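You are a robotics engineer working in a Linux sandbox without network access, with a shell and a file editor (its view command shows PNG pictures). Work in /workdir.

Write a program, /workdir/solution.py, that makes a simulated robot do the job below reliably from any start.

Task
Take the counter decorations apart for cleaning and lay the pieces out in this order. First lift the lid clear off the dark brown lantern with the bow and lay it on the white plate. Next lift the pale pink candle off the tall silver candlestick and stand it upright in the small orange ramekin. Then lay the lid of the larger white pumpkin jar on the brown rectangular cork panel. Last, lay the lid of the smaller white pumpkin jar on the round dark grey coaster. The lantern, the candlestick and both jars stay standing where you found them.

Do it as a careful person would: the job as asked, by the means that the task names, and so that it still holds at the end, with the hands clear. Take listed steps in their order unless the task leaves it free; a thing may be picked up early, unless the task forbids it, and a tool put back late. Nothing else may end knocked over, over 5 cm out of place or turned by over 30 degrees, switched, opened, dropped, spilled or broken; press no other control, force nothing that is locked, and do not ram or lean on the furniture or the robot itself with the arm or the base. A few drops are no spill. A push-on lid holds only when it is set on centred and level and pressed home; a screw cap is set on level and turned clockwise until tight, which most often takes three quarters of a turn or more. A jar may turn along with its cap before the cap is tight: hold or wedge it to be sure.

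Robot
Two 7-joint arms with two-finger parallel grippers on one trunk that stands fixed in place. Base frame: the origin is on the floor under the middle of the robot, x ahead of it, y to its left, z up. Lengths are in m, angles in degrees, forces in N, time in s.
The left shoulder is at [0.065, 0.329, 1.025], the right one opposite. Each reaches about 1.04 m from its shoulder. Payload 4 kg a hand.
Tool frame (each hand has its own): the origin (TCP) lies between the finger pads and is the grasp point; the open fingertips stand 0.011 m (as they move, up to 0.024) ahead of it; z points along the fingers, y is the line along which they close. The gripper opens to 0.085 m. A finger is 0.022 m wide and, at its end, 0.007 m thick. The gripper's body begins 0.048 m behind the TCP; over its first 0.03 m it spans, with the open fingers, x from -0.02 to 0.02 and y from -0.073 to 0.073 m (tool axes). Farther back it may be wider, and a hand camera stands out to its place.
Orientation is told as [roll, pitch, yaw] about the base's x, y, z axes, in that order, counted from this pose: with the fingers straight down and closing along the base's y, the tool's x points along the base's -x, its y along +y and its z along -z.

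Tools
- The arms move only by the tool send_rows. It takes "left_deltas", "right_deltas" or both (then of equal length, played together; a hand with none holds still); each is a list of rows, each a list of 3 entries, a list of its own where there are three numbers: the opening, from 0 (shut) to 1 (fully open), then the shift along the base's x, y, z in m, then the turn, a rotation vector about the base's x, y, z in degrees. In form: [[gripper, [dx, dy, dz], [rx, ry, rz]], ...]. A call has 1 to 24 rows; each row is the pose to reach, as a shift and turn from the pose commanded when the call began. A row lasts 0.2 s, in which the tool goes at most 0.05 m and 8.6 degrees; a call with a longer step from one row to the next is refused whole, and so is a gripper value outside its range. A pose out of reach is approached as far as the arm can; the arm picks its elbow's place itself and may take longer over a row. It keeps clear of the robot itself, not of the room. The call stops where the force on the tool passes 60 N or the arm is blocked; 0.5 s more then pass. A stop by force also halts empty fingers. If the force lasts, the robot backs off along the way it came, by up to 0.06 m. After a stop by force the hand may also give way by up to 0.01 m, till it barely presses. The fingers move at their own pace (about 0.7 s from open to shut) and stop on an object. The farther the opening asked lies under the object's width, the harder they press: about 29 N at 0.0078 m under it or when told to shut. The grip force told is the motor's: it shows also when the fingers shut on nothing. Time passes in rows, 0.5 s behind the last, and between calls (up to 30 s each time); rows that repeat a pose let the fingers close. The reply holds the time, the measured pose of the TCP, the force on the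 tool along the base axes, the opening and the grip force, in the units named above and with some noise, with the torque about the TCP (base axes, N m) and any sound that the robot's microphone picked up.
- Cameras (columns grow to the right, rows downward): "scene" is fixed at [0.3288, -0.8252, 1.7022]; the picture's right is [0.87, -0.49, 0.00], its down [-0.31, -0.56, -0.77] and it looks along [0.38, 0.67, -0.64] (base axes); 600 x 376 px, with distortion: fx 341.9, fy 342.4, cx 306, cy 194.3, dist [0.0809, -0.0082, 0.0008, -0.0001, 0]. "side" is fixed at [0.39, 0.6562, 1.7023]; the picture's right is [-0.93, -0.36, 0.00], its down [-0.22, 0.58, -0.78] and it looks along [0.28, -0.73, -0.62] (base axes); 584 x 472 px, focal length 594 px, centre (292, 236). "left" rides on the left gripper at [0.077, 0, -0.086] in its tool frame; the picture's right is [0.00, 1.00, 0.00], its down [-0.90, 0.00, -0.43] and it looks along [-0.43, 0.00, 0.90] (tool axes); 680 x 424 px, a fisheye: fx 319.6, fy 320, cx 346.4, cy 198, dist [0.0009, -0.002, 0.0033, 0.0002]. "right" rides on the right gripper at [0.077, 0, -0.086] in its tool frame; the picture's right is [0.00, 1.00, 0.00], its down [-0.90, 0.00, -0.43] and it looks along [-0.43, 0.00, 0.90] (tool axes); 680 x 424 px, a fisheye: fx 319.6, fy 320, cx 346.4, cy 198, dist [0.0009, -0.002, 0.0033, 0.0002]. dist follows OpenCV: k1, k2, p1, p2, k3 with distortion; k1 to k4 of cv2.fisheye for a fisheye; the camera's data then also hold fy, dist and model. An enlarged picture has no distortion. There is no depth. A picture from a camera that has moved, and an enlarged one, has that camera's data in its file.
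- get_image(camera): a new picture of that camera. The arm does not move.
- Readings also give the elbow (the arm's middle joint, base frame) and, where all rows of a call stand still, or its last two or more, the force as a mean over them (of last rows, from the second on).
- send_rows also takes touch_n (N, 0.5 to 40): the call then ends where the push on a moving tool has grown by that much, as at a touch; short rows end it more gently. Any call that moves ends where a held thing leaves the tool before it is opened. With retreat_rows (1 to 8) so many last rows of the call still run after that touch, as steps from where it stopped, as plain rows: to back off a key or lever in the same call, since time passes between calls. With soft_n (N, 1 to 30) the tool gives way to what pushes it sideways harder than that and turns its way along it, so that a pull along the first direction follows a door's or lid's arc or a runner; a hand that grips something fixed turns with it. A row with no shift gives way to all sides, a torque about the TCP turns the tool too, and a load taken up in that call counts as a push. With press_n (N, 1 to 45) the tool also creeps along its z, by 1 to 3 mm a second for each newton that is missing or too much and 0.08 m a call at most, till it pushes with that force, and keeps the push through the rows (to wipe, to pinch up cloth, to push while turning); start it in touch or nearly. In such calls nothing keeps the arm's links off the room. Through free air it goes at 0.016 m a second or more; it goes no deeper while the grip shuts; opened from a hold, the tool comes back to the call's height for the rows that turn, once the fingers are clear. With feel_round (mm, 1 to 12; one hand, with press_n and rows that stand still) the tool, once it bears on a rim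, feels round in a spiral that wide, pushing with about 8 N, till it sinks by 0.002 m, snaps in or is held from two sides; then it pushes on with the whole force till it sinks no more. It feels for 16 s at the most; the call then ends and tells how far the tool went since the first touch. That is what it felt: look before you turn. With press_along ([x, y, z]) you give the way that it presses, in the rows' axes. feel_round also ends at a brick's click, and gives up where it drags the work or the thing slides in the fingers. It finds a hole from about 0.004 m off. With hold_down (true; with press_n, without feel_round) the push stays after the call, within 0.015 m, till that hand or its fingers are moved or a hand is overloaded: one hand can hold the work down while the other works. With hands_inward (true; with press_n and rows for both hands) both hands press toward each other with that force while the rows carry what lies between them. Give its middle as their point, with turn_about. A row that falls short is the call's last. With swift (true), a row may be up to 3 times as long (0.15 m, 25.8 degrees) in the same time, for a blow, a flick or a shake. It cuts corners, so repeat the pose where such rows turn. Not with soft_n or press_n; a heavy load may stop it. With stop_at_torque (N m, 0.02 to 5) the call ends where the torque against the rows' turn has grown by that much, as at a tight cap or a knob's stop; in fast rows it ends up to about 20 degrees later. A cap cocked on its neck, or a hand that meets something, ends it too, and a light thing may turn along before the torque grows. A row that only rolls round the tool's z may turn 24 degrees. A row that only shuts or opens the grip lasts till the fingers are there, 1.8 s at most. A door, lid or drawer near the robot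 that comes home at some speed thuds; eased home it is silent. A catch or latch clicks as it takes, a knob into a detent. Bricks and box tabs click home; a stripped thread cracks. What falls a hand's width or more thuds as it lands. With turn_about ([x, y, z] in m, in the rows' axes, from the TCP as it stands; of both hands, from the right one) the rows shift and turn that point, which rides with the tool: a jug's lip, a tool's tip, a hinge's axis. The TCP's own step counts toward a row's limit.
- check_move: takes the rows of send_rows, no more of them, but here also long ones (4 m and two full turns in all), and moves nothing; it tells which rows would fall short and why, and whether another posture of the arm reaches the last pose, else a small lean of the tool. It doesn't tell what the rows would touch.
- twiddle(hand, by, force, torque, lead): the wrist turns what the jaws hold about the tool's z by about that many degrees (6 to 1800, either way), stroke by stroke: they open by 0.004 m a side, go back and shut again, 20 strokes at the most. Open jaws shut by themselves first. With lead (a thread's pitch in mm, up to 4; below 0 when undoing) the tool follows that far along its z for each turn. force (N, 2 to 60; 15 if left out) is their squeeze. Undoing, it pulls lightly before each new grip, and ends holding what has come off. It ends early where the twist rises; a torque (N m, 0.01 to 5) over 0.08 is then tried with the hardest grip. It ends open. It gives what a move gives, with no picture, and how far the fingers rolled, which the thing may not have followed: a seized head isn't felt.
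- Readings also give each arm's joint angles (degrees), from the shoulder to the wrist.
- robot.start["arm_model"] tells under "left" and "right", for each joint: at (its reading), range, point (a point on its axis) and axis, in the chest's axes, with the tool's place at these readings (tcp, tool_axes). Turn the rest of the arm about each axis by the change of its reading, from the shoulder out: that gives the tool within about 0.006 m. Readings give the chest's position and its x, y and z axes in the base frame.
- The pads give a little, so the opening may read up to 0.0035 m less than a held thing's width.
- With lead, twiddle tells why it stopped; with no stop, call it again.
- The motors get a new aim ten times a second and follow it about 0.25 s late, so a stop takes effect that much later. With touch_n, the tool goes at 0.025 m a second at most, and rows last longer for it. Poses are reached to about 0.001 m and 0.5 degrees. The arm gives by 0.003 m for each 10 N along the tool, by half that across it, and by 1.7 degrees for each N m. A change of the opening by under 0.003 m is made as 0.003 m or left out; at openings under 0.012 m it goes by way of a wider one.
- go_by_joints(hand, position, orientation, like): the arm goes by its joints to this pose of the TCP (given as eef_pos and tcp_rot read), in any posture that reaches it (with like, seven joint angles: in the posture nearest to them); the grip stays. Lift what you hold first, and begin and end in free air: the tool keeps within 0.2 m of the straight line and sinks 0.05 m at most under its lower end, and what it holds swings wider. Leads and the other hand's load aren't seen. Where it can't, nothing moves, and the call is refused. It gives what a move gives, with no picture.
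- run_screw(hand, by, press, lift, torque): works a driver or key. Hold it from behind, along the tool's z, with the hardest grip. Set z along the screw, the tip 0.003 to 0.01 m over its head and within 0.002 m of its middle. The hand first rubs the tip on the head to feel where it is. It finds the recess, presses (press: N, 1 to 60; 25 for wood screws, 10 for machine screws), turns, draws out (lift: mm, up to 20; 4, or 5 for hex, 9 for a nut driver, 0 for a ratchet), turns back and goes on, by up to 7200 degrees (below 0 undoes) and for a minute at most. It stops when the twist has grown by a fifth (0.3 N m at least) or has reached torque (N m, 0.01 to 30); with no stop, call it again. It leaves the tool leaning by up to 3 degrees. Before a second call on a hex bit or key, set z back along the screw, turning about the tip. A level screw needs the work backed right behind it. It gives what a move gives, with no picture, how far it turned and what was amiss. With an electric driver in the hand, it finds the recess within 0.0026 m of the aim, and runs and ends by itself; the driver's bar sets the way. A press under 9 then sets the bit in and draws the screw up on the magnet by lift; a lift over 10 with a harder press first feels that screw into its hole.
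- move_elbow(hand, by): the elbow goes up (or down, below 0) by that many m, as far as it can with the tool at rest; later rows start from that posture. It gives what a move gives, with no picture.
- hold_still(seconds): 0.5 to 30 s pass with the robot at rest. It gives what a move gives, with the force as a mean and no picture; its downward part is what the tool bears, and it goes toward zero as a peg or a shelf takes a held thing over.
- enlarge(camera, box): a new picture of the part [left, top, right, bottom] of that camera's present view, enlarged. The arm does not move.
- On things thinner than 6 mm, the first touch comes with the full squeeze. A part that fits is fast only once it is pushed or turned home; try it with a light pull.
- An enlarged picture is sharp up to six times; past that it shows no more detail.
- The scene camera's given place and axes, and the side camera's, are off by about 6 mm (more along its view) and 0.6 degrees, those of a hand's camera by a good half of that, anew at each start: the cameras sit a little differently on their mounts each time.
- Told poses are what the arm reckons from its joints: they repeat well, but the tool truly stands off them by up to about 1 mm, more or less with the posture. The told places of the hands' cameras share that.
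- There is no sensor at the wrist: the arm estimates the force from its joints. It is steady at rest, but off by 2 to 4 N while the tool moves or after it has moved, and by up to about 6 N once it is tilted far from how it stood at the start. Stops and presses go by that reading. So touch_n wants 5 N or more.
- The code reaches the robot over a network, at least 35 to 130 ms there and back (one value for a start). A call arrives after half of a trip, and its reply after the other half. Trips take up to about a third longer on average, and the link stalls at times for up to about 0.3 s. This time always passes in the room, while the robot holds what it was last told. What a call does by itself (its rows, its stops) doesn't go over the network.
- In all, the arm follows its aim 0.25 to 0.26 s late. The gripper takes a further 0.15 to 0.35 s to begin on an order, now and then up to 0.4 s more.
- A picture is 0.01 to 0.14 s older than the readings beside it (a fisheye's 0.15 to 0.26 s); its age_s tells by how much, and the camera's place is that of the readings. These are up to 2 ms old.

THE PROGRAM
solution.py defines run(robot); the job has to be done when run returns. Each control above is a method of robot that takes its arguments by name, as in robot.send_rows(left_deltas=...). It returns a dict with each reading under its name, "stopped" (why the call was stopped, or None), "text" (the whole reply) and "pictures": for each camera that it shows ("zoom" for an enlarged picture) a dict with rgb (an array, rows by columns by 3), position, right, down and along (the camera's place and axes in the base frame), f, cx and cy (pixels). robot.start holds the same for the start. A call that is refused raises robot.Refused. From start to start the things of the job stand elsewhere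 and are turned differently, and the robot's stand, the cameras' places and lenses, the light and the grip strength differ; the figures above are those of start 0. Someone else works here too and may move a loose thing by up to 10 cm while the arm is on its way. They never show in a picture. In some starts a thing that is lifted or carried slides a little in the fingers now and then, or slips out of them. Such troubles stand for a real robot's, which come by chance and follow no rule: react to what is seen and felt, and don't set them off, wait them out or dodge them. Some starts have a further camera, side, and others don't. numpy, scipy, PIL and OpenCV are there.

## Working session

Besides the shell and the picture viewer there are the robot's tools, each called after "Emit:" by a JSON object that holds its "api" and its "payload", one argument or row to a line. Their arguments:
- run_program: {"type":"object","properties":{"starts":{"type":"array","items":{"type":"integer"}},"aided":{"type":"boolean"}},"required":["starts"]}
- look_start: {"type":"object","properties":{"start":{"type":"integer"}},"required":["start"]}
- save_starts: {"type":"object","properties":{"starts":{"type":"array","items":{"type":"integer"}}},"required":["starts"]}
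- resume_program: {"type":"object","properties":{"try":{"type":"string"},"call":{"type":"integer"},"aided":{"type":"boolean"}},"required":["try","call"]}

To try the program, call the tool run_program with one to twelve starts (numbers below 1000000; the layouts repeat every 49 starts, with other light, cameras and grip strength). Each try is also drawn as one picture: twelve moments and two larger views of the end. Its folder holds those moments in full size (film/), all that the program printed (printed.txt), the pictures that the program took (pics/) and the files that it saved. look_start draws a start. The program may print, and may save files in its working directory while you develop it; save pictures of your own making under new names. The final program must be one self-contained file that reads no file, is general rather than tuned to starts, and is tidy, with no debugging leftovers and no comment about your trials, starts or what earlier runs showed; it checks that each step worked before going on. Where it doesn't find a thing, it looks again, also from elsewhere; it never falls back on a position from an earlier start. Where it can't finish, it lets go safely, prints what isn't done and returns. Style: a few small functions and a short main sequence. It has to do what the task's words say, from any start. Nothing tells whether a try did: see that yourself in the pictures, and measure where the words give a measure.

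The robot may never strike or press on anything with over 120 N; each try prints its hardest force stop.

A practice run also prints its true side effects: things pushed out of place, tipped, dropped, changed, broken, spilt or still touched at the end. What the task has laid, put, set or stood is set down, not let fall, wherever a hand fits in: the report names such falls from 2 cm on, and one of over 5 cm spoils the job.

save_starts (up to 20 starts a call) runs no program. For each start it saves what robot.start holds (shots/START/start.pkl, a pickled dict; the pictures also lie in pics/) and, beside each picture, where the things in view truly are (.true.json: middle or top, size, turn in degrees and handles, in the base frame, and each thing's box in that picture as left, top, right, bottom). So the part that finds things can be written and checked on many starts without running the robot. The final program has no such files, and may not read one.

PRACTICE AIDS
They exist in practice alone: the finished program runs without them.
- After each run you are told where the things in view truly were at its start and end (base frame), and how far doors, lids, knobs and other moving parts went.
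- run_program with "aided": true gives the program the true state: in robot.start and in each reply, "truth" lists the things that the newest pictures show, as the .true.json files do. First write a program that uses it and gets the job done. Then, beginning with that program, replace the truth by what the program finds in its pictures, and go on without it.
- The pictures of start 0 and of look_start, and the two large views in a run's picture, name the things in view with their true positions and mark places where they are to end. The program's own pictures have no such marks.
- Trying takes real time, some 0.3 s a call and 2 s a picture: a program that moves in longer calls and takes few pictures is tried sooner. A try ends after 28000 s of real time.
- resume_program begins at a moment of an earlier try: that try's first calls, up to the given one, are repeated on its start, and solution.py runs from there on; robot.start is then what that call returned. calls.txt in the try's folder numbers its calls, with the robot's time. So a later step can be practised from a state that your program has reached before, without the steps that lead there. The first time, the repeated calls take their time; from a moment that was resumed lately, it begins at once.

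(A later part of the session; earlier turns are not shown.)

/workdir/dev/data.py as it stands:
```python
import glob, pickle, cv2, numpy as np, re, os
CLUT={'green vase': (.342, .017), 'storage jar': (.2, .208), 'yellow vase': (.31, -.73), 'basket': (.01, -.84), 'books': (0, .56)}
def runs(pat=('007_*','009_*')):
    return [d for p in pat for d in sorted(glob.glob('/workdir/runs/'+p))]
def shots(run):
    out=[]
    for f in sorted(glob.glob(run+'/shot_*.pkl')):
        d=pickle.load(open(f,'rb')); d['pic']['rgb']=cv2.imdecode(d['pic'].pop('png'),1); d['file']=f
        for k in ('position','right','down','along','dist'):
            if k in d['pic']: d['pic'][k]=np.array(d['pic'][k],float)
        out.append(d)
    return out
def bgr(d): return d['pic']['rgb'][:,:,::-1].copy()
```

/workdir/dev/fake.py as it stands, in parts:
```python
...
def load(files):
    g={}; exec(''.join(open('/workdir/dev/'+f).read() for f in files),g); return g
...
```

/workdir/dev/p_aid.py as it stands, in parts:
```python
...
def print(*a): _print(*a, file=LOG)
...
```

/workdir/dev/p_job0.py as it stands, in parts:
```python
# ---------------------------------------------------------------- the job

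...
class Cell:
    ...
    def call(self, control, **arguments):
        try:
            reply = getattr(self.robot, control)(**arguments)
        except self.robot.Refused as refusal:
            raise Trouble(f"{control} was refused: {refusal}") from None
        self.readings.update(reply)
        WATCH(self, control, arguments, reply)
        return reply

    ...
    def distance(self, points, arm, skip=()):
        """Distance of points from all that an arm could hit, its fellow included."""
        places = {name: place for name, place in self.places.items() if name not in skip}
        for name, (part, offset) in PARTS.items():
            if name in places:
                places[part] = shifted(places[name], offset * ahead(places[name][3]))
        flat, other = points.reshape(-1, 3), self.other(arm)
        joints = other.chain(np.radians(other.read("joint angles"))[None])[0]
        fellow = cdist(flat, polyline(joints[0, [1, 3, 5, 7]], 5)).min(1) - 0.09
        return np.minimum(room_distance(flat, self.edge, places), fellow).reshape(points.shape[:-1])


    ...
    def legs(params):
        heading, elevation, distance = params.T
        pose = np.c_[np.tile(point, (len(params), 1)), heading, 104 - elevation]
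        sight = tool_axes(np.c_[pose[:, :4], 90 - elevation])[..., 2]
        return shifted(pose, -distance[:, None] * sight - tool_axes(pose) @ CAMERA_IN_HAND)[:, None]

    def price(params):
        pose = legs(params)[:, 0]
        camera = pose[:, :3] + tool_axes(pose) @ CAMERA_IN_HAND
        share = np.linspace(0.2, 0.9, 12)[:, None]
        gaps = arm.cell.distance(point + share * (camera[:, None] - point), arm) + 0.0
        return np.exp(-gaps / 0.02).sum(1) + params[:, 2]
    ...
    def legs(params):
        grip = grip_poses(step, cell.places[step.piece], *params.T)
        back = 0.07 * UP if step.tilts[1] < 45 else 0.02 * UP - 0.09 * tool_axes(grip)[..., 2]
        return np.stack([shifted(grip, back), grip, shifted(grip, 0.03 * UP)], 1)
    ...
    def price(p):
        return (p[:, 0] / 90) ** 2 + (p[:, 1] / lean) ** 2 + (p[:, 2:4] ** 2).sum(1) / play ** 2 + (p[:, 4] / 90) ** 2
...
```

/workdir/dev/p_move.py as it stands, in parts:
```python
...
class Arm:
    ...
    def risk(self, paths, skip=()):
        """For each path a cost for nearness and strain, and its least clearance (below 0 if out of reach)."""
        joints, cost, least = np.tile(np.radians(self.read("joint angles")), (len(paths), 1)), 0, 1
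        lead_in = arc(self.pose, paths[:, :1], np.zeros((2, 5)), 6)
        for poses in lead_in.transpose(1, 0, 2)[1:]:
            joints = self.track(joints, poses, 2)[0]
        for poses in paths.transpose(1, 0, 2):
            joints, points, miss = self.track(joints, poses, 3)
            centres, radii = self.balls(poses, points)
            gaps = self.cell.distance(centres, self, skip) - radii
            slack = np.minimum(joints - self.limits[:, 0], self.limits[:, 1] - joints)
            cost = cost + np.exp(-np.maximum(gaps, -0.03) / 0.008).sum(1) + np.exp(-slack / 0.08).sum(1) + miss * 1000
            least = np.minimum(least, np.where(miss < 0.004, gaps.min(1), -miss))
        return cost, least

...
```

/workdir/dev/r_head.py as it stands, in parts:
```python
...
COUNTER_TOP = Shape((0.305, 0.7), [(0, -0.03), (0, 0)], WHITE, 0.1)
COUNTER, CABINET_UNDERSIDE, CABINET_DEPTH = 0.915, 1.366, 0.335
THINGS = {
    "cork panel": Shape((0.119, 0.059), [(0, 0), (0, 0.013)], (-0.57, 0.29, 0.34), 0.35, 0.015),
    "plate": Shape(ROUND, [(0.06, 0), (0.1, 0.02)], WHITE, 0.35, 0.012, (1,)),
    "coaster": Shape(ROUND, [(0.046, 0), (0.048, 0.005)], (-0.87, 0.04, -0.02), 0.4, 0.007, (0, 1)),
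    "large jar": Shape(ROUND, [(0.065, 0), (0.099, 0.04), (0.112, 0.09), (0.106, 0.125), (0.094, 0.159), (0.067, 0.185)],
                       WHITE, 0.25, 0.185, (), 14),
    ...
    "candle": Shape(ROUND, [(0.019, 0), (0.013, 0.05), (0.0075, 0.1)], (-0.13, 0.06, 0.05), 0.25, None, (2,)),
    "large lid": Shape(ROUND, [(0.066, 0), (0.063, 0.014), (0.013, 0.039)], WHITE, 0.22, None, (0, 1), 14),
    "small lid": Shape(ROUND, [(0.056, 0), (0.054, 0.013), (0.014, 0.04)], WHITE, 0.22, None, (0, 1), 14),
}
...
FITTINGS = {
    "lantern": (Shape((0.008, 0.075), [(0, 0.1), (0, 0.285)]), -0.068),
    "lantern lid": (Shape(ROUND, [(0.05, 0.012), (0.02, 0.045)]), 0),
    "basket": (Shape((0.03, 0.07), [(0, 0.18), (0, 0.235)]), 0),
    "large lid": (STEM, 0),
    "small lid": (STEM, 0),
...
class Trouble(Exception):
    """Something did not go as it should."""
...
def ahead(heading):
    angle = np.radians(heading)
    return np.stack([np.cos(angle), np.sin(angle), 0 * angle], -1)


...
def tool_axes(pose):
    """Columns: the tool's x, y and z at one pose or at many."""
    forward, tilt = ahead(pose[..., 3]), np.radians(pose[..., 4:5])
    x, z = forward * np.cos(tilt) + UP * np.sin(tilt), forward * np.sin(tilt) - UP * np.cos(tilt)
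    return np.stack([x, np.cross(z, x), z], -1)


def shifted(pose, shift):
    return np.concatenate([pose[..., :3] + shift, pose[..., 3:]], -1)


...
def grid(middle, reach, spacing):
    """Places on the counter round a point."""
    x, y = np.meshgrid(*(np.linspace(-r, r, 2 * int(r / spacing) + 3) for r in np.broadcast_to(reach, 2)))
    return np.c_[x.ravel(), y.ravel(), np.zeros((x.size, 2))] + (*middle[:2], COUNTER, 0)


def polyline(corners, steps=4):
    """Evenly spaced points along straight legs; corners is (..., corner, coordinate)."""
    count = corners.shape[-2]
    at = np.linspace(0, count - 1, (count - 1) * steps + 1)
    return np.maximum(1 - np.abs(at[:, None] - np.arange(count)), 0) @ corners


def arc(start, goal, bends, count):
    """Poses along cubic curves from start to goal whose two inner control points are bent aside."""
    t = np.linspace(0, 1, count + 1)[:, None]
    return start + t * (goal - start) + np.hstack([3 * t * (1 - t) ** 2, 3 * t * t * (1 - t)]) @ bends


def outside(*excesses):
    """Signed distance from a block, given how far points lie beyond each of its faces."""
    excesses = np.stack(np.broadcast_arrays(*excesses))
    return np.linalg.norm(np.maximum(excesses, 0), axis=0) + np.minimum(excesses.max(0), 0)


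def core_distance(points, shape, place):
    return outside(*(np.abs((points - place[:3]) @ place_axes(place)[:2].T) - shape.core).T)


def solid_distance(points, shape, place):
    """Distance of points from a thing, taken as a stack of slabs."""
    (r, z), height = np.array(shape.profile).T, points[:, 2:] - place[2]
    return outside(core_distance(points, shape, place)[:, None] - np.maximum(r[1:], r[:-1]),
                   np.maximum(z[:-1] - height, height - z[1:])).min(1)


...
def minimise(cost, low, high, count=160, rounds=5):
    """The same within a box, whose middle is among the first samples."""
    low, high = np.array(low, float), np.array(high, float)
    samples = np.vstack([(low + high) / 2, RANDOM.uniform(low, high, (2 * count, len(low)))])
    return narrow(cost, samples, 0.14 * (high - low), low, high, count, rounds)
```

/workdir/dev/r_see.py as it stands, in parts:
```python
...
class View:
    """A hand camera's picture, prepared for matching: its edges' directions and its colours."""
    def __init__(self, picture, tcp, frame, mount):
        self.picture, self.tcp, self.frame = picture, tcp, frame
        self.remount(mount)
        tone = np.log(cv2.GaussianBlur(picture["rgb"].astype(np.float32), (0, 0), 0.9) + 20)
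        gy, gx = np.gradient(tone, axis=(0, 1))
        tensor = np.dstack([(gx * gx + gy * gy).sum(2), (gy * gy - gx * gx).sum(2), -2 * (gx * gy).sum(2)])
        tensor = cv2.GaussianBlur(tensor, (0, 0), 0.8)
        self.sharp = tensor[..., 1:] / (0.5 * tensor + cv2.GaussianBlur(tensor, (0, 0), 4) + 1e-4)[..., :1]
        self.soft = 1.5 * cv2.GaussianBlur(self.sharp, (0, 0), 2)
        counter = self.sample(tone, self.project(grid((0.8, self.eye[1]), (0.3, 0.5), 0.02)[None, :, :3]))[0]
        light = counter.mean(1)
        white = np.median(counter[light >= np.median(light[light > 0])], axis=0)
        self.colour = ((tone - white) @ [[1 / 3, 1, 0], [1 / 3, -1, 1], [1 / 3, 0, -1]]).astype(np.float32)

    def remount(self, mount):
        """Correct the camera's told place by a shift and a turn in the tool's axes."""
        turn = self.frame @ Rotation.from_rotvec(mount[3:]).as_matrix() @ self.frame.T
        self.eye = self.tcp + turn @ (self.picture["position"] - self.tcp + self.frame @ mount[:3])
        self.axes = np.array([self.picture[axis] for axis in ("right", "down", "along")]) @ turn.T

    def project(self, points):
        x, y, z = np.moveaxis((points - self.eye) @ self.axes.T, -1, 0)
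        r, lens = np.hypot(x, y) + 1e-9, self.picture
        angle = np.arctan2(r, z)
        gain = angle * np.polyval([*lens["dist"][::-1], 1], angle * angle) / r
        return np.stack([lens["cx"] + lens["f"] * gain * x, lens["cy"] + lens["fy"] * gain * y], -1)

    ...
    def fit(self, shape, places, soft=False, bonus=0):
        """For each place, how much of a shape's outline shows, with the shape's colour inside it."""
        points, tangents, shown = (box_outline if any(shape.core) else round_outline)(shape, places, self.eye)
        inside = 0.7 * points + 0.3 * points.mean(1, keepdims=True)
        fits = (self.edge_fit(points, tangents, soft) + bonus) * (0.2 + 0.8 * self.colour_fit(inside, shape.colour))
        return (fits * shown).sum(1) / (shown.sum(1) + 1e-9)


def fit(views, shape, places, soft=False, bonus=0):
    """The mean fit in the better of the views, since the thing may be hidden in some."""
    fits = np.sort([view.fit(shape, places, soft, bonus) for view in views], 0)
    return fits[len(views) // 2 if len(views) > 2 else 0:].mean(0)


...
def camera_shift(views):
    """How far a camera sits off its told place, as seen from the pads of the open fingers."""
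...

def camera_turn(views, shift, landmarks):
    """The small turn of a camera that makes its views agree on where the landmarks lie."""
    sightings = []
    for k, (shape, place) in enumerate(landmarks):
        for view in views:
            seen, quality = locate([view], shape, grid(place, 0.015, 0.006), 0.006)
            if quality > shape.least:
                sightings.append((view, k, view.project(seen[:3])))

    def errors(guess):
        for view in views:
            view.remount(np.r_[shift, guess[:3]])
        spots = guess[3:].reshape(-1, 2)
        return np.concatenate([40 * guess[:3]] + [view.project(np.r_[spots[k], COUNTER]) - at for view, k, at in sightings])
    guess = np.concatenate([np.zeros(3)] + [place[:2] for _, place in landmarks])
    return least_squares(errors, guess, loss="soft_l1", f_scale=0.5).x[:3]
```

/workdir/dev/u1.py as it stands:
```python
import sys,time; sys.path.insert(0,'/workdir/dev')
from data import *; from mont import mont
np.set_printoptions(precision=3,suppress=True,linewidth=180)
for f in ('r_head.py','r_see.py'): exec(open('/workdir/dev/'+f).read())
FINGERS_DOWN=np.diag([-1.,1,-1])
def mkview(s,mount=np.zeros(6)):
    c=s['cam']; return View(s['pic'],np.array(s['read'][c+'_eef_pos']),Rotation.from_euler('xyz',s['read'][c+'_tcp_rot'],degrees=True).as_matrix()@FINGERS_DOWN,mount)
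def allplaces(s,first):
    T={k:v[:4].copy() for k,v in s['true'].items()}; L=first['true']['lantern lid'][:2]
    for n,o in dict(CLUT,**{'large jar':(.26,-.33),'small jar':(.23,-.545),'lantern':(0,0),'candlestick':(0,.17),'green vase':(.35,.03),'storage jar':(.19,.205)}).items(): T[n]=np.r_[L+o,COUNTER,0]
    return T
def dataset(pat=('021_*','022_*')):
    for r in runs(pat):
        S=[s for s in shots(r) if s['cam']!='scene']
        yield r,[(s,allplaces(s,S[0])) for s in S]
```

```bash
cd /workdir/dev; python3 - <<'E'
s=open('r_see.py').read()
s=s[:s.index("def camera_turn")]+'''def camera_turns(cameras, landmarks):
    """The small turns of the cameras that make all their views agree on where the landmarks lie."""
    sightings = []
    for k, (shape, place) in enumerate(landmarks):
        for view in sum(cameras, []):
            seen, quality = locate([view], shape, grid(place, 0.012, 0.006), 0.004)
            if quality > shape.least:
                sightings.append((view, k, view.project(seen[:3])))

    def errors(guess):
        turns, spots = guess[:6].reshape(2, 3), guess[6:].reshape(-1, 2)
        for views, turn in zip(cameras, turns):
            for view in views:
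                view.remount(view.shift, turn)
        return np.concatenate([40 * guess[:6]] + [view.project(np.r_[spots[k], COUNTER]) - at for view, k, at in sightings])
    guess = np.concatenate([np.zeros(6)] + [place[:2] for _, place in landmarks])
    return least_squares(errors, guess, loss="soft_l1", f_scale=0.5).x[:6].reshape(2, 3)


'''
s=s.replace("self.remount(mount)","self.remount(*mount)").replace('''    def remount(self, mount):
        """Correct the camera's told place by a shift and a turn in the tool's axes."""
        turn = self.frame @ Rotation.from_rotvec(mount[3:]).as_matrix() @ self.frame.T
        self.eye = self.tcp + turn @ (self.picture["position"] - self.tcp + self.frame @ mount[:3])
''','''    def remount(self, shift, turn):
        """Correct the camera's told place by a shift and by a turn about the TCP, in the tool's axes."""
        turn = Rotation.from_rotvec(self.frame @ turn).as_matrix()
        self.shift, self.eye = shift, self.tcp + turn @ (self.picture["position"] - self.tcp + self.frame @ shift)
''')
open('r_see.py','w').write(s)
u=open('u1.py').read().replace("mount=np.zeros(6)","mount=np.zeros((2,3))"); open('u1.py','w').write(u)
E
cat > r_move.py <<'E'
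# ---------------------------------------------------------------- moving
# Moves are tried out on a model of the arm and of the counter before they are sent.

FINGERS_DOWN = np.diag([-1.0, 1.0, -1.0])
FULL_OPENING = 0.085
ELBOW_UP = [45, -35, 15, 105, 35, 55, -35]
HAND_BALLS = [(0, 0, z, 0.039) for z in np.arange(-0.09, -0.25, -0.03)] + [
    (0, 0, -0.275, 0.048), (0, 0, -0.309, 0.052), (-0.04, 0, -0.103, 0.022),
    (0.075, 0, -0.095, 0.021), (0.052, -0.027, -0.148, 0.023), (0.052, 0.027, -0.148, 0.023)]


def room_distance(points, counter, places):
    """Distance of points from the robot's mast, the furniture and the things on the counter."""
    x, y, z = points.T
    from_wall = COUNTER_TOP.core[0] - (points - counter[:3]) @ ahead(counter[3])
    from_mast = np.hypot(x + 0.05, y)
    known = [place[1] for place in places.values()]
    unexplored = np.minimum(max(known) - y, y - min(known)) + 0.1
    gap = np.min([outside(from_mast - 0.035, z - 1.6), outside(from_mast - 0.12, np.abs(z - 1.55) - 0.05),
                  outside(from_wall - 2 * COUNTER_TOP.core[0], z - COUNTER), from_wall - 0.02,
                  outside(from_wall - 2 * COUNTER_TOP.core[0], unexplored, z - COUNTER - 0.12),
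                  outside(from_wall - CABINET_DEPTH, CABINET_UNDERSIDE - z)], 0)
    solids = [(THINGS[name], place) for name, place in places.items()]
    solids += [(shape, shifted(places[name], offset * ahead(places[name][3])))
               for name, (shape, offset) in FITTINGS.items() if name in places]
    for shape, place in solids:
        radius, top = np.max(shape.profile, 0) + (np.hypot(*shape.core) + 0.12, place[2] + 0.12)
        near = (z < top) & ((x - place[0]) ** 2 + (y - place[1]) ** 2 < radius ** 2)
        gap[near] = np.minimum(gap[near], solid_distance(points[near], shape, place))
    return gap


class Arm:
    """One arm: its readings, its camera, a model of its links, and its moves."""

    def __init__(self, cell, side):
        self.cell, self.side = cell, side
        self.opening, self.load, self.mount = FULL_OPENING, np.zeros((0, 4)), np.zeros((2, 3))
        start = cell.robot.start
        model, chest = start["arm_model"][side], np.array(start["chest axes"])
        self.zero, self.limits = np.radians(model["at"]), np.radians(model["range"])
        self.points = np.array(model["point"] + [model["tcp"]]) @ chest + start["chest position"]
        self.axes = np.array(model["axis"]) @ chest
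        self.tool = (np.array(model["tool_axes"]) @ chest).T

    def read(self, what):
        return np.array(self.cell.readings[f"{self.side}_{what}"])

    @property
    def frame(self):
        return Rotation.from_euler("xyz", self.read("tcp_rot"), degrees=True).as_matrix() @ FINGERS_DOWN

    @property
    def pose(self):
        _, y, z = self.frame.T
        heading = np.degrees(np.arctan2(y[0], -y[1]))
        return np.r_[self.read("eef_pos"), heading, np.degrees(np.arctan2(z @ ahead(heading), -z[2]))]

    def look(self):
        """A picture, once the hand has been still for longer than the picture's age."""
        self.cell.call("hold_still", seconds=0.5)
        picture = self.cell.call("get_image", camera=self.side)["pictures"][self.side]
        return View(picture, self.read("eef_pos"), self.frame, self.mount)

    def chain(self, joints):
        """Joint points (with the TCP last), joint axes and tool axes for many postures."""
        turn, points, axes = np.eye(3)[None], [np.tile(self.points[0], (len(joints), 1))], []
        for j, axis in enumerate(self.axes):
            turn = turn @ Rotation.from_rotvec(np.outer(joints[:, j] - self.zero[j], axis)).as_matrix()
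            axes.append(turn @ axis)
            points.append(points[-1] + turn @ (self.points[j + 1] - self.points[j]))
        return np.stack(points, 1), np.stack(axes, 1), turn @ self.tool

    def track(self, joints, poses, steps):
        """Follow poses by the least motion of the joints, as the controller does."""
        wanted = tool_axes(poses)
        for k in range(steps + 1):
            points, axes, tool = self.chain(joints)
            turn = Rotation.from_matrix(wanted @ tool.transpose(0, 2, 1)).as_rotvec()
            error = np.hstack([poses[:, :3] - points[:, 7], 0.3 * turn])
            if k == steps:
                return joints, points, np.linalg.norm(error, axis=1)
            lever = np.concatenate([np.cross(axes, points[:, 7:] - points[:, :7]), 0.3 * axes], 2)
            step = (lever @ np.linalg.solve(lever.transpose(0, 2, 1) @ lever + 2e-4 * np.eye(6), error[..., None]))[..., 0]
            joints = np.clip(joints + step / np.maximum(1, np.abs(step).max(1, keepdims=True) / 0.4), *self.limits.T)

    def balls(self, poses, points):
        """Centres and radii of balls that cover the links, the hand and its load."""
        half = self.opening / 2
        fingers = [(0, side * y, z, r) for side in (-1, 1) for y, z, r in (
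            (half + 0.005, 0.012, 0.012), (half + 0.006, -0.008, 0.012), (half + 0.012, -0.032, 0.021),
            (half / 2 + 0.031, -0.058, 0.02), (0.046, -0.08, 0.02))]
        hand = np.vstack([HAND_BALLS, fingers, self.load])
        links = polyline(points[:, [1, 3, 5]], 6)[:, 3:-1]
        centres = poses[:, None, :3] + hand[:, :3] @ tool_axes(poses).transpose(0, 2, 1)
        return np.hstack([links, centres]), np.r_[np.full(links.shape[1], 0.05), hand[:, 3]]

    def risk(self, paths, skip=None):
        """For each path a cost for nearness and strain, and its least clearance (below 0 if out of reach)."""
        joints, cost, least = np.tile(np.radians(self.read("joint angles")), (len(paths), 1)), 0, 1
        for poses in arc(self.pose, paths[:, :1], np.zeros((2, 5)), 6).transpose(1, 0, 2)[1:]:
            joints = self.track(joints, poses, 2)[0]
        for poses in paths.transpose(1, 0, 2):
            joints, points, miss = self.track(joints, poses, 3)
            centres, radii = self.balls(poses, points)
            gaps = self.cell.distance(centres, self, skip) - radii
            slack = np.minimum(joints - self.limits[:, 0], self.limits[:, 1] - joints)
            cost = cost + np.exp(-np.maximum(gaps, -0.03) / 0.008).sum(1) + np.exp(-slack / 0.08).sum(1) + miss * 1000
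            least = np.minimum(least, np.where(miss < 0.004, gaps.min(1), -miss))
        return cost, least

    def choose(self, legs, ranges, price, skip=None):
        """The parameters within ranges for which legs gives the safest and cheapest move."""
        for _ in range(2):
            best = minimise(lambda params: self.risk(polyline(legs(params)), skip)[0] + price(params), *zip(*ranges))[None]
            if self.risk(polyline(legs(best)), skip)[1][0] > 0:
                return best
        raise Trouble(f"there is no room for the {self.side} hand")

    def travel(self, goal):
        """Go to a pose along a curve that keeps clear of everything known."""
        start = self.pose
        count = int(np.max(np.abs(goal - start) / (0.02, 0.02, 0.02, 5, 5))) + 6
        most = np.tile([0.25, 0.25, 0.25, 40, 8 if len(self.load) else 30], 2)
        allowed = min(0, self.risk(start[None, None])[1][0] - 0.002)

        def cost(bends):
            return self.risk(arc(start, goal, bends.reshape(-1, 2, 5), count))[0] + 0.3 * ((bends / most) ** 2).sum(1)
        for effort in (64, 128, 256):
            bends = np.zeros(10) if cost(np.zeros((1, 10)))[0] < 0.3 else minimise(cost, -most, most, effort, rounds=7)
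            path = arc(start, goal, bends.reshape(2, 5), count)
            if self.risk(path[None])[1][0] > allowed:
                return self.follow(path, 0.03)
            most = 1.3 * most
        raise Trouble(f"there is no clear way for the {self.side} arm")

    def follow(self, path, stride, **options):
        """Send a path as rows of that length; tell whether it ended at an asked-for touch."""
        steps = np.diff(path, axis=0)
        work = np.maximum(np.linalg.norm(steps[:, :3], axis=1) / stride, np.hypot(*steps[:, 3:].T) / 7)
        work = np.r_[0, np.cumsum(work + 1e-6)]
        at = np.linspace(0, work[-1], int(work[-1]) + 2)[1:]
        path = np.stack([np.interp(at, work, column) for column in path.T], 1)
        for poses in np.array_split(path, (len(path) + 23) // 24):
            turns = Rotation.from_matrix(tool_axes(poses) @ self.frame.T).as_rotvec(degrees=True)
            stopped = self.send(poses[:, :3] - self.read("eef_pos"), turns, **options)
            if stopped and "touch_n" in options:
                return True
            if stopped or np.linalg.norm(self.read("eef_pos") - poses[-1, :3]) > 0.008:
                raise Trouble(f"the {self.side} arm fell short: {stopped or 'out of reach'}")
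        return False

    def send(self, shifts, turns, **options):
        rows = [[self.opening / FULL_OPENING, list(map(float, s)), list(map(float, t))] for s, t in zip(shifts, turns)]
        return self.cell.call("send_rows", **{self.side + "_deltas": rows}, **options)["stopped"]

    def go(self, goal, stride=0.02, **options):
        return self.follow(np.array([self.pose, goal]), stride, **options)

    def set_opening(self, opening):
        self.opening = opening
        self.send([(0, 0, 0)], [(0, 0, 0)])

    def take_posture(self, pose):
        """Go by the joints to a pose in free air, with the elbow up and outward."""
        angles = Rotation.from_matrix(tool_axes(pose) @ FINGERS_DOWN).as_euler("xyz", degrees=True)
        self.cell.call("go_by_joints", hand=self.side, position=pose[:3].tolist(), orientation=angles.tolist(), like=ELBOW_UP)


E
cat > r_job.py <<'E'
# ---------------------------------------------------------------- knowing where things are

MIRROR = {"left": np.array([1, 1, 1, 1, 1]), "right": np.array([1, -1, 1, -1, 1])}
REST = np.array([0.3, 0.33, 1.3, 0, 60])
SURVEY = np.array([[0.33, 0.32, 1.45, -10, 54], [0.3, 0.52, 1.3, -12, 62], [0.32, 0.08, 1.28, -6, 64]])
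LANDMARKS = ("cork panel", "plate", "coaster")


class Cell:
    """The robot with its newest readings, and where things were last seen."""

    def __init__(self, robot):
        self.robot, self.readings = robot, dict(robot.start)
        self.counter, self.places = None, {}
        self.arms = {side: Arm(self, side) for side in MIRROR}

    def call(self, control, **arguments):
        try:
            reply = getattr(self.robot, control)(**arguments)
        except self.robot.Refused as refusal:
            raise Trouble(f"{control} was refused: {refusal}") from None
        self.readings.update(reply)
        return reply

    def other(self, arm):
        return self.arms["left" if arm.side == "right" else "right"]

    def distance(self, points, arm, skip=None):
        """Distance of points from all that an arm could hit, its fellow included."""
        flat, other = points.reshape(-1, 3), self.other(arm)
        joints = other.chain(np.radians(other.read("joint angles"))[None])[0]
        fellow = cdist(flat, polyline(joints[0, [1, 3, 5, 7]], 5)).min(1) - 0.09
        places = {name: place for name, place in self.places.items() if name != skip}
        return np.minimum(room_distance(flat, self.counter, places), fellow).reshape(points.shape[:-1])

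    def room_for(self, name, places):
        """Those places where a thing could stand; a piece is raised on to the seat that is there."""
        free = np.abs((places - self.counter)[:, :3] @ ahead(self.counter[3])) < COUNTER_TOP.core[0]
        for other, place in self.places.items():
            shape = THINGS[other]
            over = core_distance(places[:, :3], shape, place) <= np.max(shape.profile, 0)[0]
            if name in PIECES and shape.seat:
                places[over, 2] = COUNTER + shape.seat
            elif other != name and (name in PIECES or other not in PIECES):
                free &= ~over
        return places[free]

    def find(self, name, views, around, reach):
        """Look for a thing round a point; note its place and say so if the views show it."""
        spacing = 0.016 * min(np.linalg.norm(view.eye - around[:3]) for view in views)
        places = self.room_for(name, grid(around, reach, spacing))
        place, quality = locate(views, THINGS[name], places, spacing) if len(places) else (None, 0)
        if quality > THINGS[name].least:
            self.places[name] = place
        return quality > THINGS[name].least


def calibrate(cell, cameras):
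    """Learn how the cameras sit on their mounts, and where the counter is."""
    views = sum(cameras, [])
    for arm, own in zip(cell.arms.values(), cameras):
        arm.mount[0] = camera_shift(own)
        for view in own:
            view.remount(*arm.mount)
    cell.counter = minimise(lambda at: -fit(views, COUNTER_TOP, at, True), (0.6, 0, COUNTER, -15), (1.1, 0, COUNTER, 15), 800)
    landmarks = [(THINGS[name], cell.places[name]) for name in LANDMARKS if cell.find(name, views, cell.counter, (0.35, 0.8))]
    for arm, own, turn in zip(cell.arms.values(), cameras, camera_turns(cameras, landmarks)):
        arm.mount[1] = turn
        for view in own:
            view.remount(*arm.mount)


def survey(cell, steps):
    """Look over the whole counter from six sides, and for the pieces still to be moved on their homes."""
    cameras = []
    for arm in cell.arms.values():
        arm.set_opening(FULL_OPENING)
        arm.take_posture(REST * MIRROR[arm.side])
    for arm in cell.arms.values():
        cameras.append([])
        for pose in SURVEY * MIRROR[arm.side]:
            arm.go(pose, 0.045)
            cameras[-1].append(arm.look())
        arm.go(REST * MIRROR[arm.side], 0.045)
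    if cell.counter is None:
        calibrate(cell, cameras)
    for name in THINGS:
        if name not in PIECES:
            cell.find(name, sum(cameras, []), cell.counter, (0.35, 0.85))
    for step in steps:
        if step.home in cell.places and step.piece not in cell.lost:
            cell.find(step.piece, sum(cameras, []), cell.places[step.home], 0.015)


E
cat > u3.py <<'E'
exec(open('u1.py').read())
PIECES=('lantern lid','candle','large lid','small lid'); HOME=dict(zip(PIECES,('lantern','candlestick','large jar','small jar')))
exec(open('r_move.py').read()); exec(open('r_job.py').read().split('# ---------------------------------------------------------------- the job')[0])
_loc=locate; LAST={}
def locate(views,shape,places,sp):
    p,q=_loc(views,shape,places,sp); LAST.update(p=p,q=q)
    if len(places)>500: LAST['q2']=_loc(views,shape,places[np.linalg.norm(places[:,:2]-p[:2],axis=1)>0.13],sp)[1]
    else: LAST['q2']=0
    return p,q
R={}
for r,D in dataset():
    V=[mkview(s) for s,T in D]; T=D[-1][1]
    class robot: start=pickle.load(open('/workdir/shots/0/start.pkl','rb'))
    cell=Cell(robot); t=time.time(); calibrate(cell,[V[:3],V[3:]]); print(r[-8:],(cell.counter-(T['lantern'][0]+.165,0,0,0))*(1e3,1,1,1),fit(V,COUNTER_TOP,cell.counter[None],True).round(2),'%.0fs'%(time.time()-t),flush=True)
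    for n in THINGS:
        t=time.time(); ok=cell.find(n,V,*((cell.places[HOME[n]],.015) if n in PIECES else (cell.counter,(.35,.85))))
        R.setdefault(n,[]).append([LAST['q']*100,LAST['q2']*100,*(LAST['p']-T[n])[:2]*1e3,time.time()-t])
for n,a in R.items():
    a=np.array(a); print('%-12s'%n,' | '.join(' '.join('%3.0f'%x for x in a[:,k]) for k in range(4)),'t %.1f'%a[:,4].mean())
E
time python3 u3.py
```

```text
1_start0 [-8.652  0.     0.915 -0.386] [0.26] 9s
_start21 [-8.488  0.     0.915 -0.359] [0.26] 9s
2_start5 [-14.907   0.      0.915  -0.664] [0.25] 8s
_start50 [-17.034   0.      0.915   0.137] [0.28] 9s
_start53 [-16.5     0.      0.915   0.785] [0.26] 8s
_start56 [-7.364  0.     0.915 -0.494] [0.29] 8s
_start58 [-18.49    0.      0.915   0.206] [0.25] 9s
_start61 [-12.851   0.      0.915  -0.527] [0.24] 9s
_start63 [-5.464  0.     0.915 -0.607] [0.22] 9s
cork panel    94  90  92  93  90  95  95  79  80 |  30  30  33  32  30  33  32  26  33 |  -0  -2  -1  -1  -2  -1  -2  -0   4 |   2   4   1   4   1   1   1  -0  -1 t 3.9
plate        100  96  99 101  74  99  94  90  86 |  28  28  34  27  25  34  34  29  35 |   0  -1   0   0  -1  -0  -1  -1   3 |   2   3   1   3   1   0   0   0   0 t 1.3
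coaster      114 118 105 116 118 118 118 118 112 |  37  44  44  40  42  47  44  46  44 |   0  -0   0   0  -1  -1  -1  -1   3 |   2   3   1   4   1   0   0  -0  -2 t 2.3
large jar     60  60  59  60  59  61  60  60  60 |  34  35  35  35  34  35  34  33  37 |  -0   0   1  -0   1  -3  -2  -1   2 |   1   4  -0   1  -0   0   0  -0  -2 t 5.9
small jar     60  65  59  61  59  65  64  63  63 |  28  27  31  28  25  31  27  26  29 |  -1  -0  -2  -1  -1  -2  -2  -2   2 |   1   3  -2   2  -1  -0  -0  -1  -2 t 6.3
basket        47  44  47  45  45  47  47  43  44 |  19  21  17  18  18  22  21  18  20 |   1   0   0  -0  -0   0  -0  -1   2 |   1   2  -1   2  -2   0  -0   1  -4 t 6.2
lantern       32  35  34  32  33  37  36  35  39 |  16  15  15  15  13  15  15  14  16 |   1  -1   1   0   0   0   0   1   4 |   2   4   1   4   2   1   1   1   1 t 3.9
green vase    69  74  69  72  71  75  73  70  71 |  18  14  18  15  16  16  15  15  14 |  -2  -4  -1  -2  -2  -3  -4  -3   4 |   3   4   1   4   1  -0   0  -0   0 t 1.5
yellow vase   50  49  49  50  50  54  53  49  54 |   6   8   6   7   8   7   3   8   8 |   0   0  -0  -1  -0  -1  -2  -1   4 |   2   4   0   4   1   1   1   1  -2 t 1.2
storage jar   38  38  40  42  41  41  41  39  37 |  24  21  28  26  27  20  16  22  22 |   1  -4   2   1   1   1   1   0   8 |   1   3   1   3   1   1   1   1   2 t 1.7
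candlestick   27  30  22  31  26  32  24  26  20 |  25  26  26  25  22  23  25  26  19 | 477 476 187 468  -0 482 190 464 459 | 262 268 -578 257   1 265 -575 301 296 t 1.0
ramekin       44  62  30  61  58  57  60  23  57 |  11  10  12  10  12   8  11  10  12 |  -1  -3   0   1  -1  -2  -2  -1   4 |   3   6   2   5   1  -0   0   1  -0 t 2.1
lantern lid   25  28  25  29  28  26  25  26  26 |   0   0   0   0   0   0   0   0   0 |  -1  -2  -1  -1  -1   1   0  -1   4 |   3   5   2   4   2   1   1   1   2 t 0.2
candle         3   5   8  29  55   7   7   5   6 |   0   0   0   0   0   0   0   0   0 | 417 420 144  -1  -0 461 159 464 415 | 249 246 -599 -166   1 258 -573 259 291 t 0.1
large lid     35  29  33  33  31  32  30  31  26 |   0   0   0   0   0   0   0   0   0 |   1  -1   1   1   1   0  -1  -1   8 |   2   5   1   3   1   2   1   0  -2 t 0.4
small lid     23  24  22  23  22  24  25  24  21 |   0   0   0   0   0   0   0   0   0 |   3   2   2   3   4   2   2   1   9 |   2   4  -0   2  -0  -0  -0  -0  -5 t 0.4
real	7m6.274s
user	6m38.463s
sys	0m23.562s
```

```bash
cd /workdir/dev; wc -l r_*.py; cat r_head.py
```

```text
  146 r_head.py
   94 r_job.py
  169 r_move.py
  148 r_see.py
  557 total
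"""Take the counter decorations apart and lay the pieces out for cleaning.

The hand cameras survey the counter. For each piece one hand then grips and carries it,
while the other hand's camera watches the place it is to go to. After any trouble the
hands withdraw, survey the counter afresh and go on from what they see.

Lengths are in m, angles in degrees, both in the base frame. A thing's place is
(x, y, z, heading) of the middle of its foot. A hand's pose is (x, y, z, heading, tilt):
the fingers lean from straight down by tilt toward heading, with the camera on top.
"""
from collections import namedtuple

import cv2
import numpy as np
from scipy.optimize import least_squares
from scipy.spatial.distance import cdist
from scipy.spatial.transform import Rotation

UP = np.array([0.0, 0.0, 1.0])
RANDOM = np.random.default_rng(0)

# A shape is a rectangle with the half sides core, swollen by a profile of (radius, height).
# colour: log brightness, red less green and green less blue, against the white counter.
# least: the fit from which it counts as seen. seat: the height at which a piece rests on it.
# rims: the profile's corners that show as edges. ribs: how many grooves run up its side.
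Shape = namedtuple("Shape", "core profile colour least seat rims ribs", defaults=(None, 0, None, (), 0))
ROUND, WHITE = (0, 0), (0.03, 0.01, 0.01)
COUNTER_TOP = Shape((0.305, 0.7), [(0, -0.03), (0, 0)], WHITE, 0.1)
COUNTER, CABINET_UNDERSIDE, CABINET_DEPTH = 0.915, 1.366, 0.335
THINGS = {
    "cork panel": Shape((0.119, 0.059), [(0, 0), (0, 0.013)], (-0.57, 0.29, 0.34), 0.35, 0.015),
    "plate": Shape(ROUND, [(0.06, 0), (0.1, 0.02)], WHITE, 0.35, 0.012, (1,)),
    "coaster": Shape(ROUND, [(0.046, 0), (0.048, 0.005)], (-0.87, 0.04, -0.02), 0.4, 0.007, (0, 1)),
    "large jar": Shape(ROUND, [(0.065, 0), (0.099, 0.04), (0.112, 0.09), (0.106, 0.125), (0.094, 0.159), (0.067, 0.185)],
                       WHITE, 0.25, 0.185, (), 14),
    "small jar": Shape(ROUND, [(0.059, 0), (0.085, 0.035), (0.095, 0.078), (0.094, 0.112), (0.078, 0.141), (0.06, 0.165)],
                       WHITE, 0.25, 0.165, (), 14),
    "basket": Shape((0.082, 0.123), [(0, 0), (0, 0.184)], (-1.0, 0.44, 0.2), 0.2),
    "lantern": Shape((0.058, 0.058), [(0, 0), (0, 0.217)], (-1.1, 0.32, 0.13), 0.2, 0.217),
    "green vase": Shape(ROUND, [(0.048, 0), (0.059, 0.03), (0.059, 0.18), (0.048, 0.21), (0.046, 0.225)],
                        (-0.63, -0.12, 0.09), 0.25, None, (0, 4)),
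    "yellow vase": Shape(ROUND, [(0.038, 0), (0.055, 0.06), (0.055, 0.15), (0.034, 0.2), (0.035, 0.223)],
                         (-0.5, 0.12, 0.72), 0.25, None, (0, 4)),
    "storage jar": Shape(ROUND, [(0.045, 0), (0.048, 0.14), (0.043, 0.168)], (-0.95, 0.28, 0.15), 0.25, None, (0, 2)),
    "candlestick": Shape(ROUND, [(0.062, 0), (0.021, 0.04), (0.021, 0.3)], (-0.35, 0.01, 0.05), 0.15, 0.3, (0,)),
    "ramekin": Shape(ROUND, [(0.038, 0), (0.042, 0.046)], (-0.85, 0.52, 0.28), 0.25, 0.004, (0, 1)),
    "lantern lid": Shape((0.059, 0.059), [(0, 0), (0, 0.014)], (-1.2, 0.25, 0.05), 0.25),
    "candle": Shape(ROUND, [(0.019, 0), (0.013, 0.05), (0.0075, 0.1)], (-0.13, 0.06, 0.05), 0.25, None, (2,)),
    "large lid": Shape(ROUND, [(0.066, 0), (0.063, 0.014), (0.013, 0.039)], WHITE, 0.22, None, (0, 1), 14),
    "small lid": Shape(ROUND, [(0.056, 0), (0.054, 0.013), (0.014, 0.04)], WHITE, 0.22, None, (0, 1), 14),
}
# What stands out from a thing, and how far along the thing's heading; only for keeping clear.
STEM = Shape(ROUND, [(0.012, 0.03), (0.012, 0.06)])
FITTINGS = {
    "lantern": (Shape((0.008, 0.075), [(0, 0.1), (0, 0.285)]), -0.068),
    "lantern lid": (Shape(ROUND, [(0.05, 0.012), (0.02, 0.045)]), 0),
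    "basket": (Shape((0.03, 0.07), [(0, 0.18), (0, 0.235)]), 0),
    "large lid": (STEM, 0),
    "small lid": (STEM, 0),
}


class Trouble(Exception):
    """Something did not go as it should."""


# ---------------------------------------------------------------- geometry

def ahead(heading):
    angle = np.radians(heading)
    return np.stack([np.cos(angle), np.sin(angle), 0 * angle], -1)


def place_axes(place):
    """Rows: forward, left and up of one place or of many."""
    forward = ahead(place[..., 3])
    return np.stack([forward, np.cross(UP, forward), UP + 0 * forward], -2)


def tool_axes(pose):
    """Columns: the tool's x, y and z at one pose or at many."""
    forward, tilt = ahead(pose[..., 3]), np.radians(pose[..., 4:5])
    x, z = forward * np.cos(tilt) + UP * np.sin(tilt), forward * np.sin(tilt) - UP * np.cos(tilt)
    return np.stack([x, np.cross(z, x), z], -1)


def shifted(pose, shift):
    return np.concatenate([pose[..., :3] + shift, pose[..., 3:]], -1)


def apart(one, other):
    return np.linalg.norm(one[:2] - other[:2])


def grid(middle, reach, spacing):
    """Places on the counter round a point."""
    x, y = np.meshgrid(*(np.linspace(-r, r, 2 * int(r / spacing) + 3) for r in np.broadcast_to(reach, 2)))
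    return np.c_[x.ravel(), y.ravel(), np.zeros((x.size, 2))] + (*middle[:2], COUNTER, 0)


def polyline(corners, steps=4):
    """Evenly spaced points along straight legs; corners is (..., corner, coordinate)."""
    count = corners.shape[-2]
    at = np.linspace(0, count - 1, (count - 1) * steps + 1)
    return np.maximum(1 - np.abs(at[:, None] - np.arange(count)), 0) @ corners


def arc(start, goal, bends, count):
    """Poses along cubic curves from start to goal whose two inner control points are bent aside."""
    t = np.linspace(0, 1, count + 1)[:, None]
    return start + t * (goal - start) + np.hstack([3 * t * (1 - t) ** 2, 3 * t * t * (1 - t)]) @ bends


def outside(*excesses):
    """Signed distance from a block, given how far points lie beyond each of its faces."""
    excesses = np.stack(np.broadcast_arrays(*excesses))
    return np.linalg.norm(np.maximum(excesses, 0), axis=0) + np.minimum(excesses.max(0), 0)


def core_distance(points, shape, place):
    return outside(*(np.abs((points - place[:3]) @ place_axes(place)[:2].T) - shape.core).T)


def solid_distance(points, shape, place):
    """Distance of points from a thing, taken as a stack of slabs."""
    (r, z), height = np.array(shape.profile).T, points[:, 2:] - place[2]
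    return outside(core_distance(points, shape, place)[:, None] - np.maximum(r[1:], r[:-1]),
                   np.maximum(z[:-1] - height, height - z[1:])).min(1)


def narrow(cost, samples, spread, low=-np.inf, high=np.inf, count=160, rounds=5):
    """The cheapest point of a random search that closes in on the best of the samples."""
    for k in range(rounds):
        best = samples[np.argsort(cost(samples))[:count // 16]]
        near = RANDOM.normal(best[RANDOM.integers(len(best), size=count)], np.multiply(spread, 0.6 ** k))
        samples = np.vstack([best, np.clip(near, low, high)])
    return best[0]


def minimise(cost, low, high, count=160, rounds=5):
    """The same within a box, whose middle is among the first samples."""
    low, high = np.array(low, float), np.array(high, float)
    samples = np.vstack([(low + high) / 2, RANDOM.uniform(low, high, (2 * count, len(low)))])
    return narrow(cost, samples, 0.14 * (high - low), low, high, count, rounds)
```

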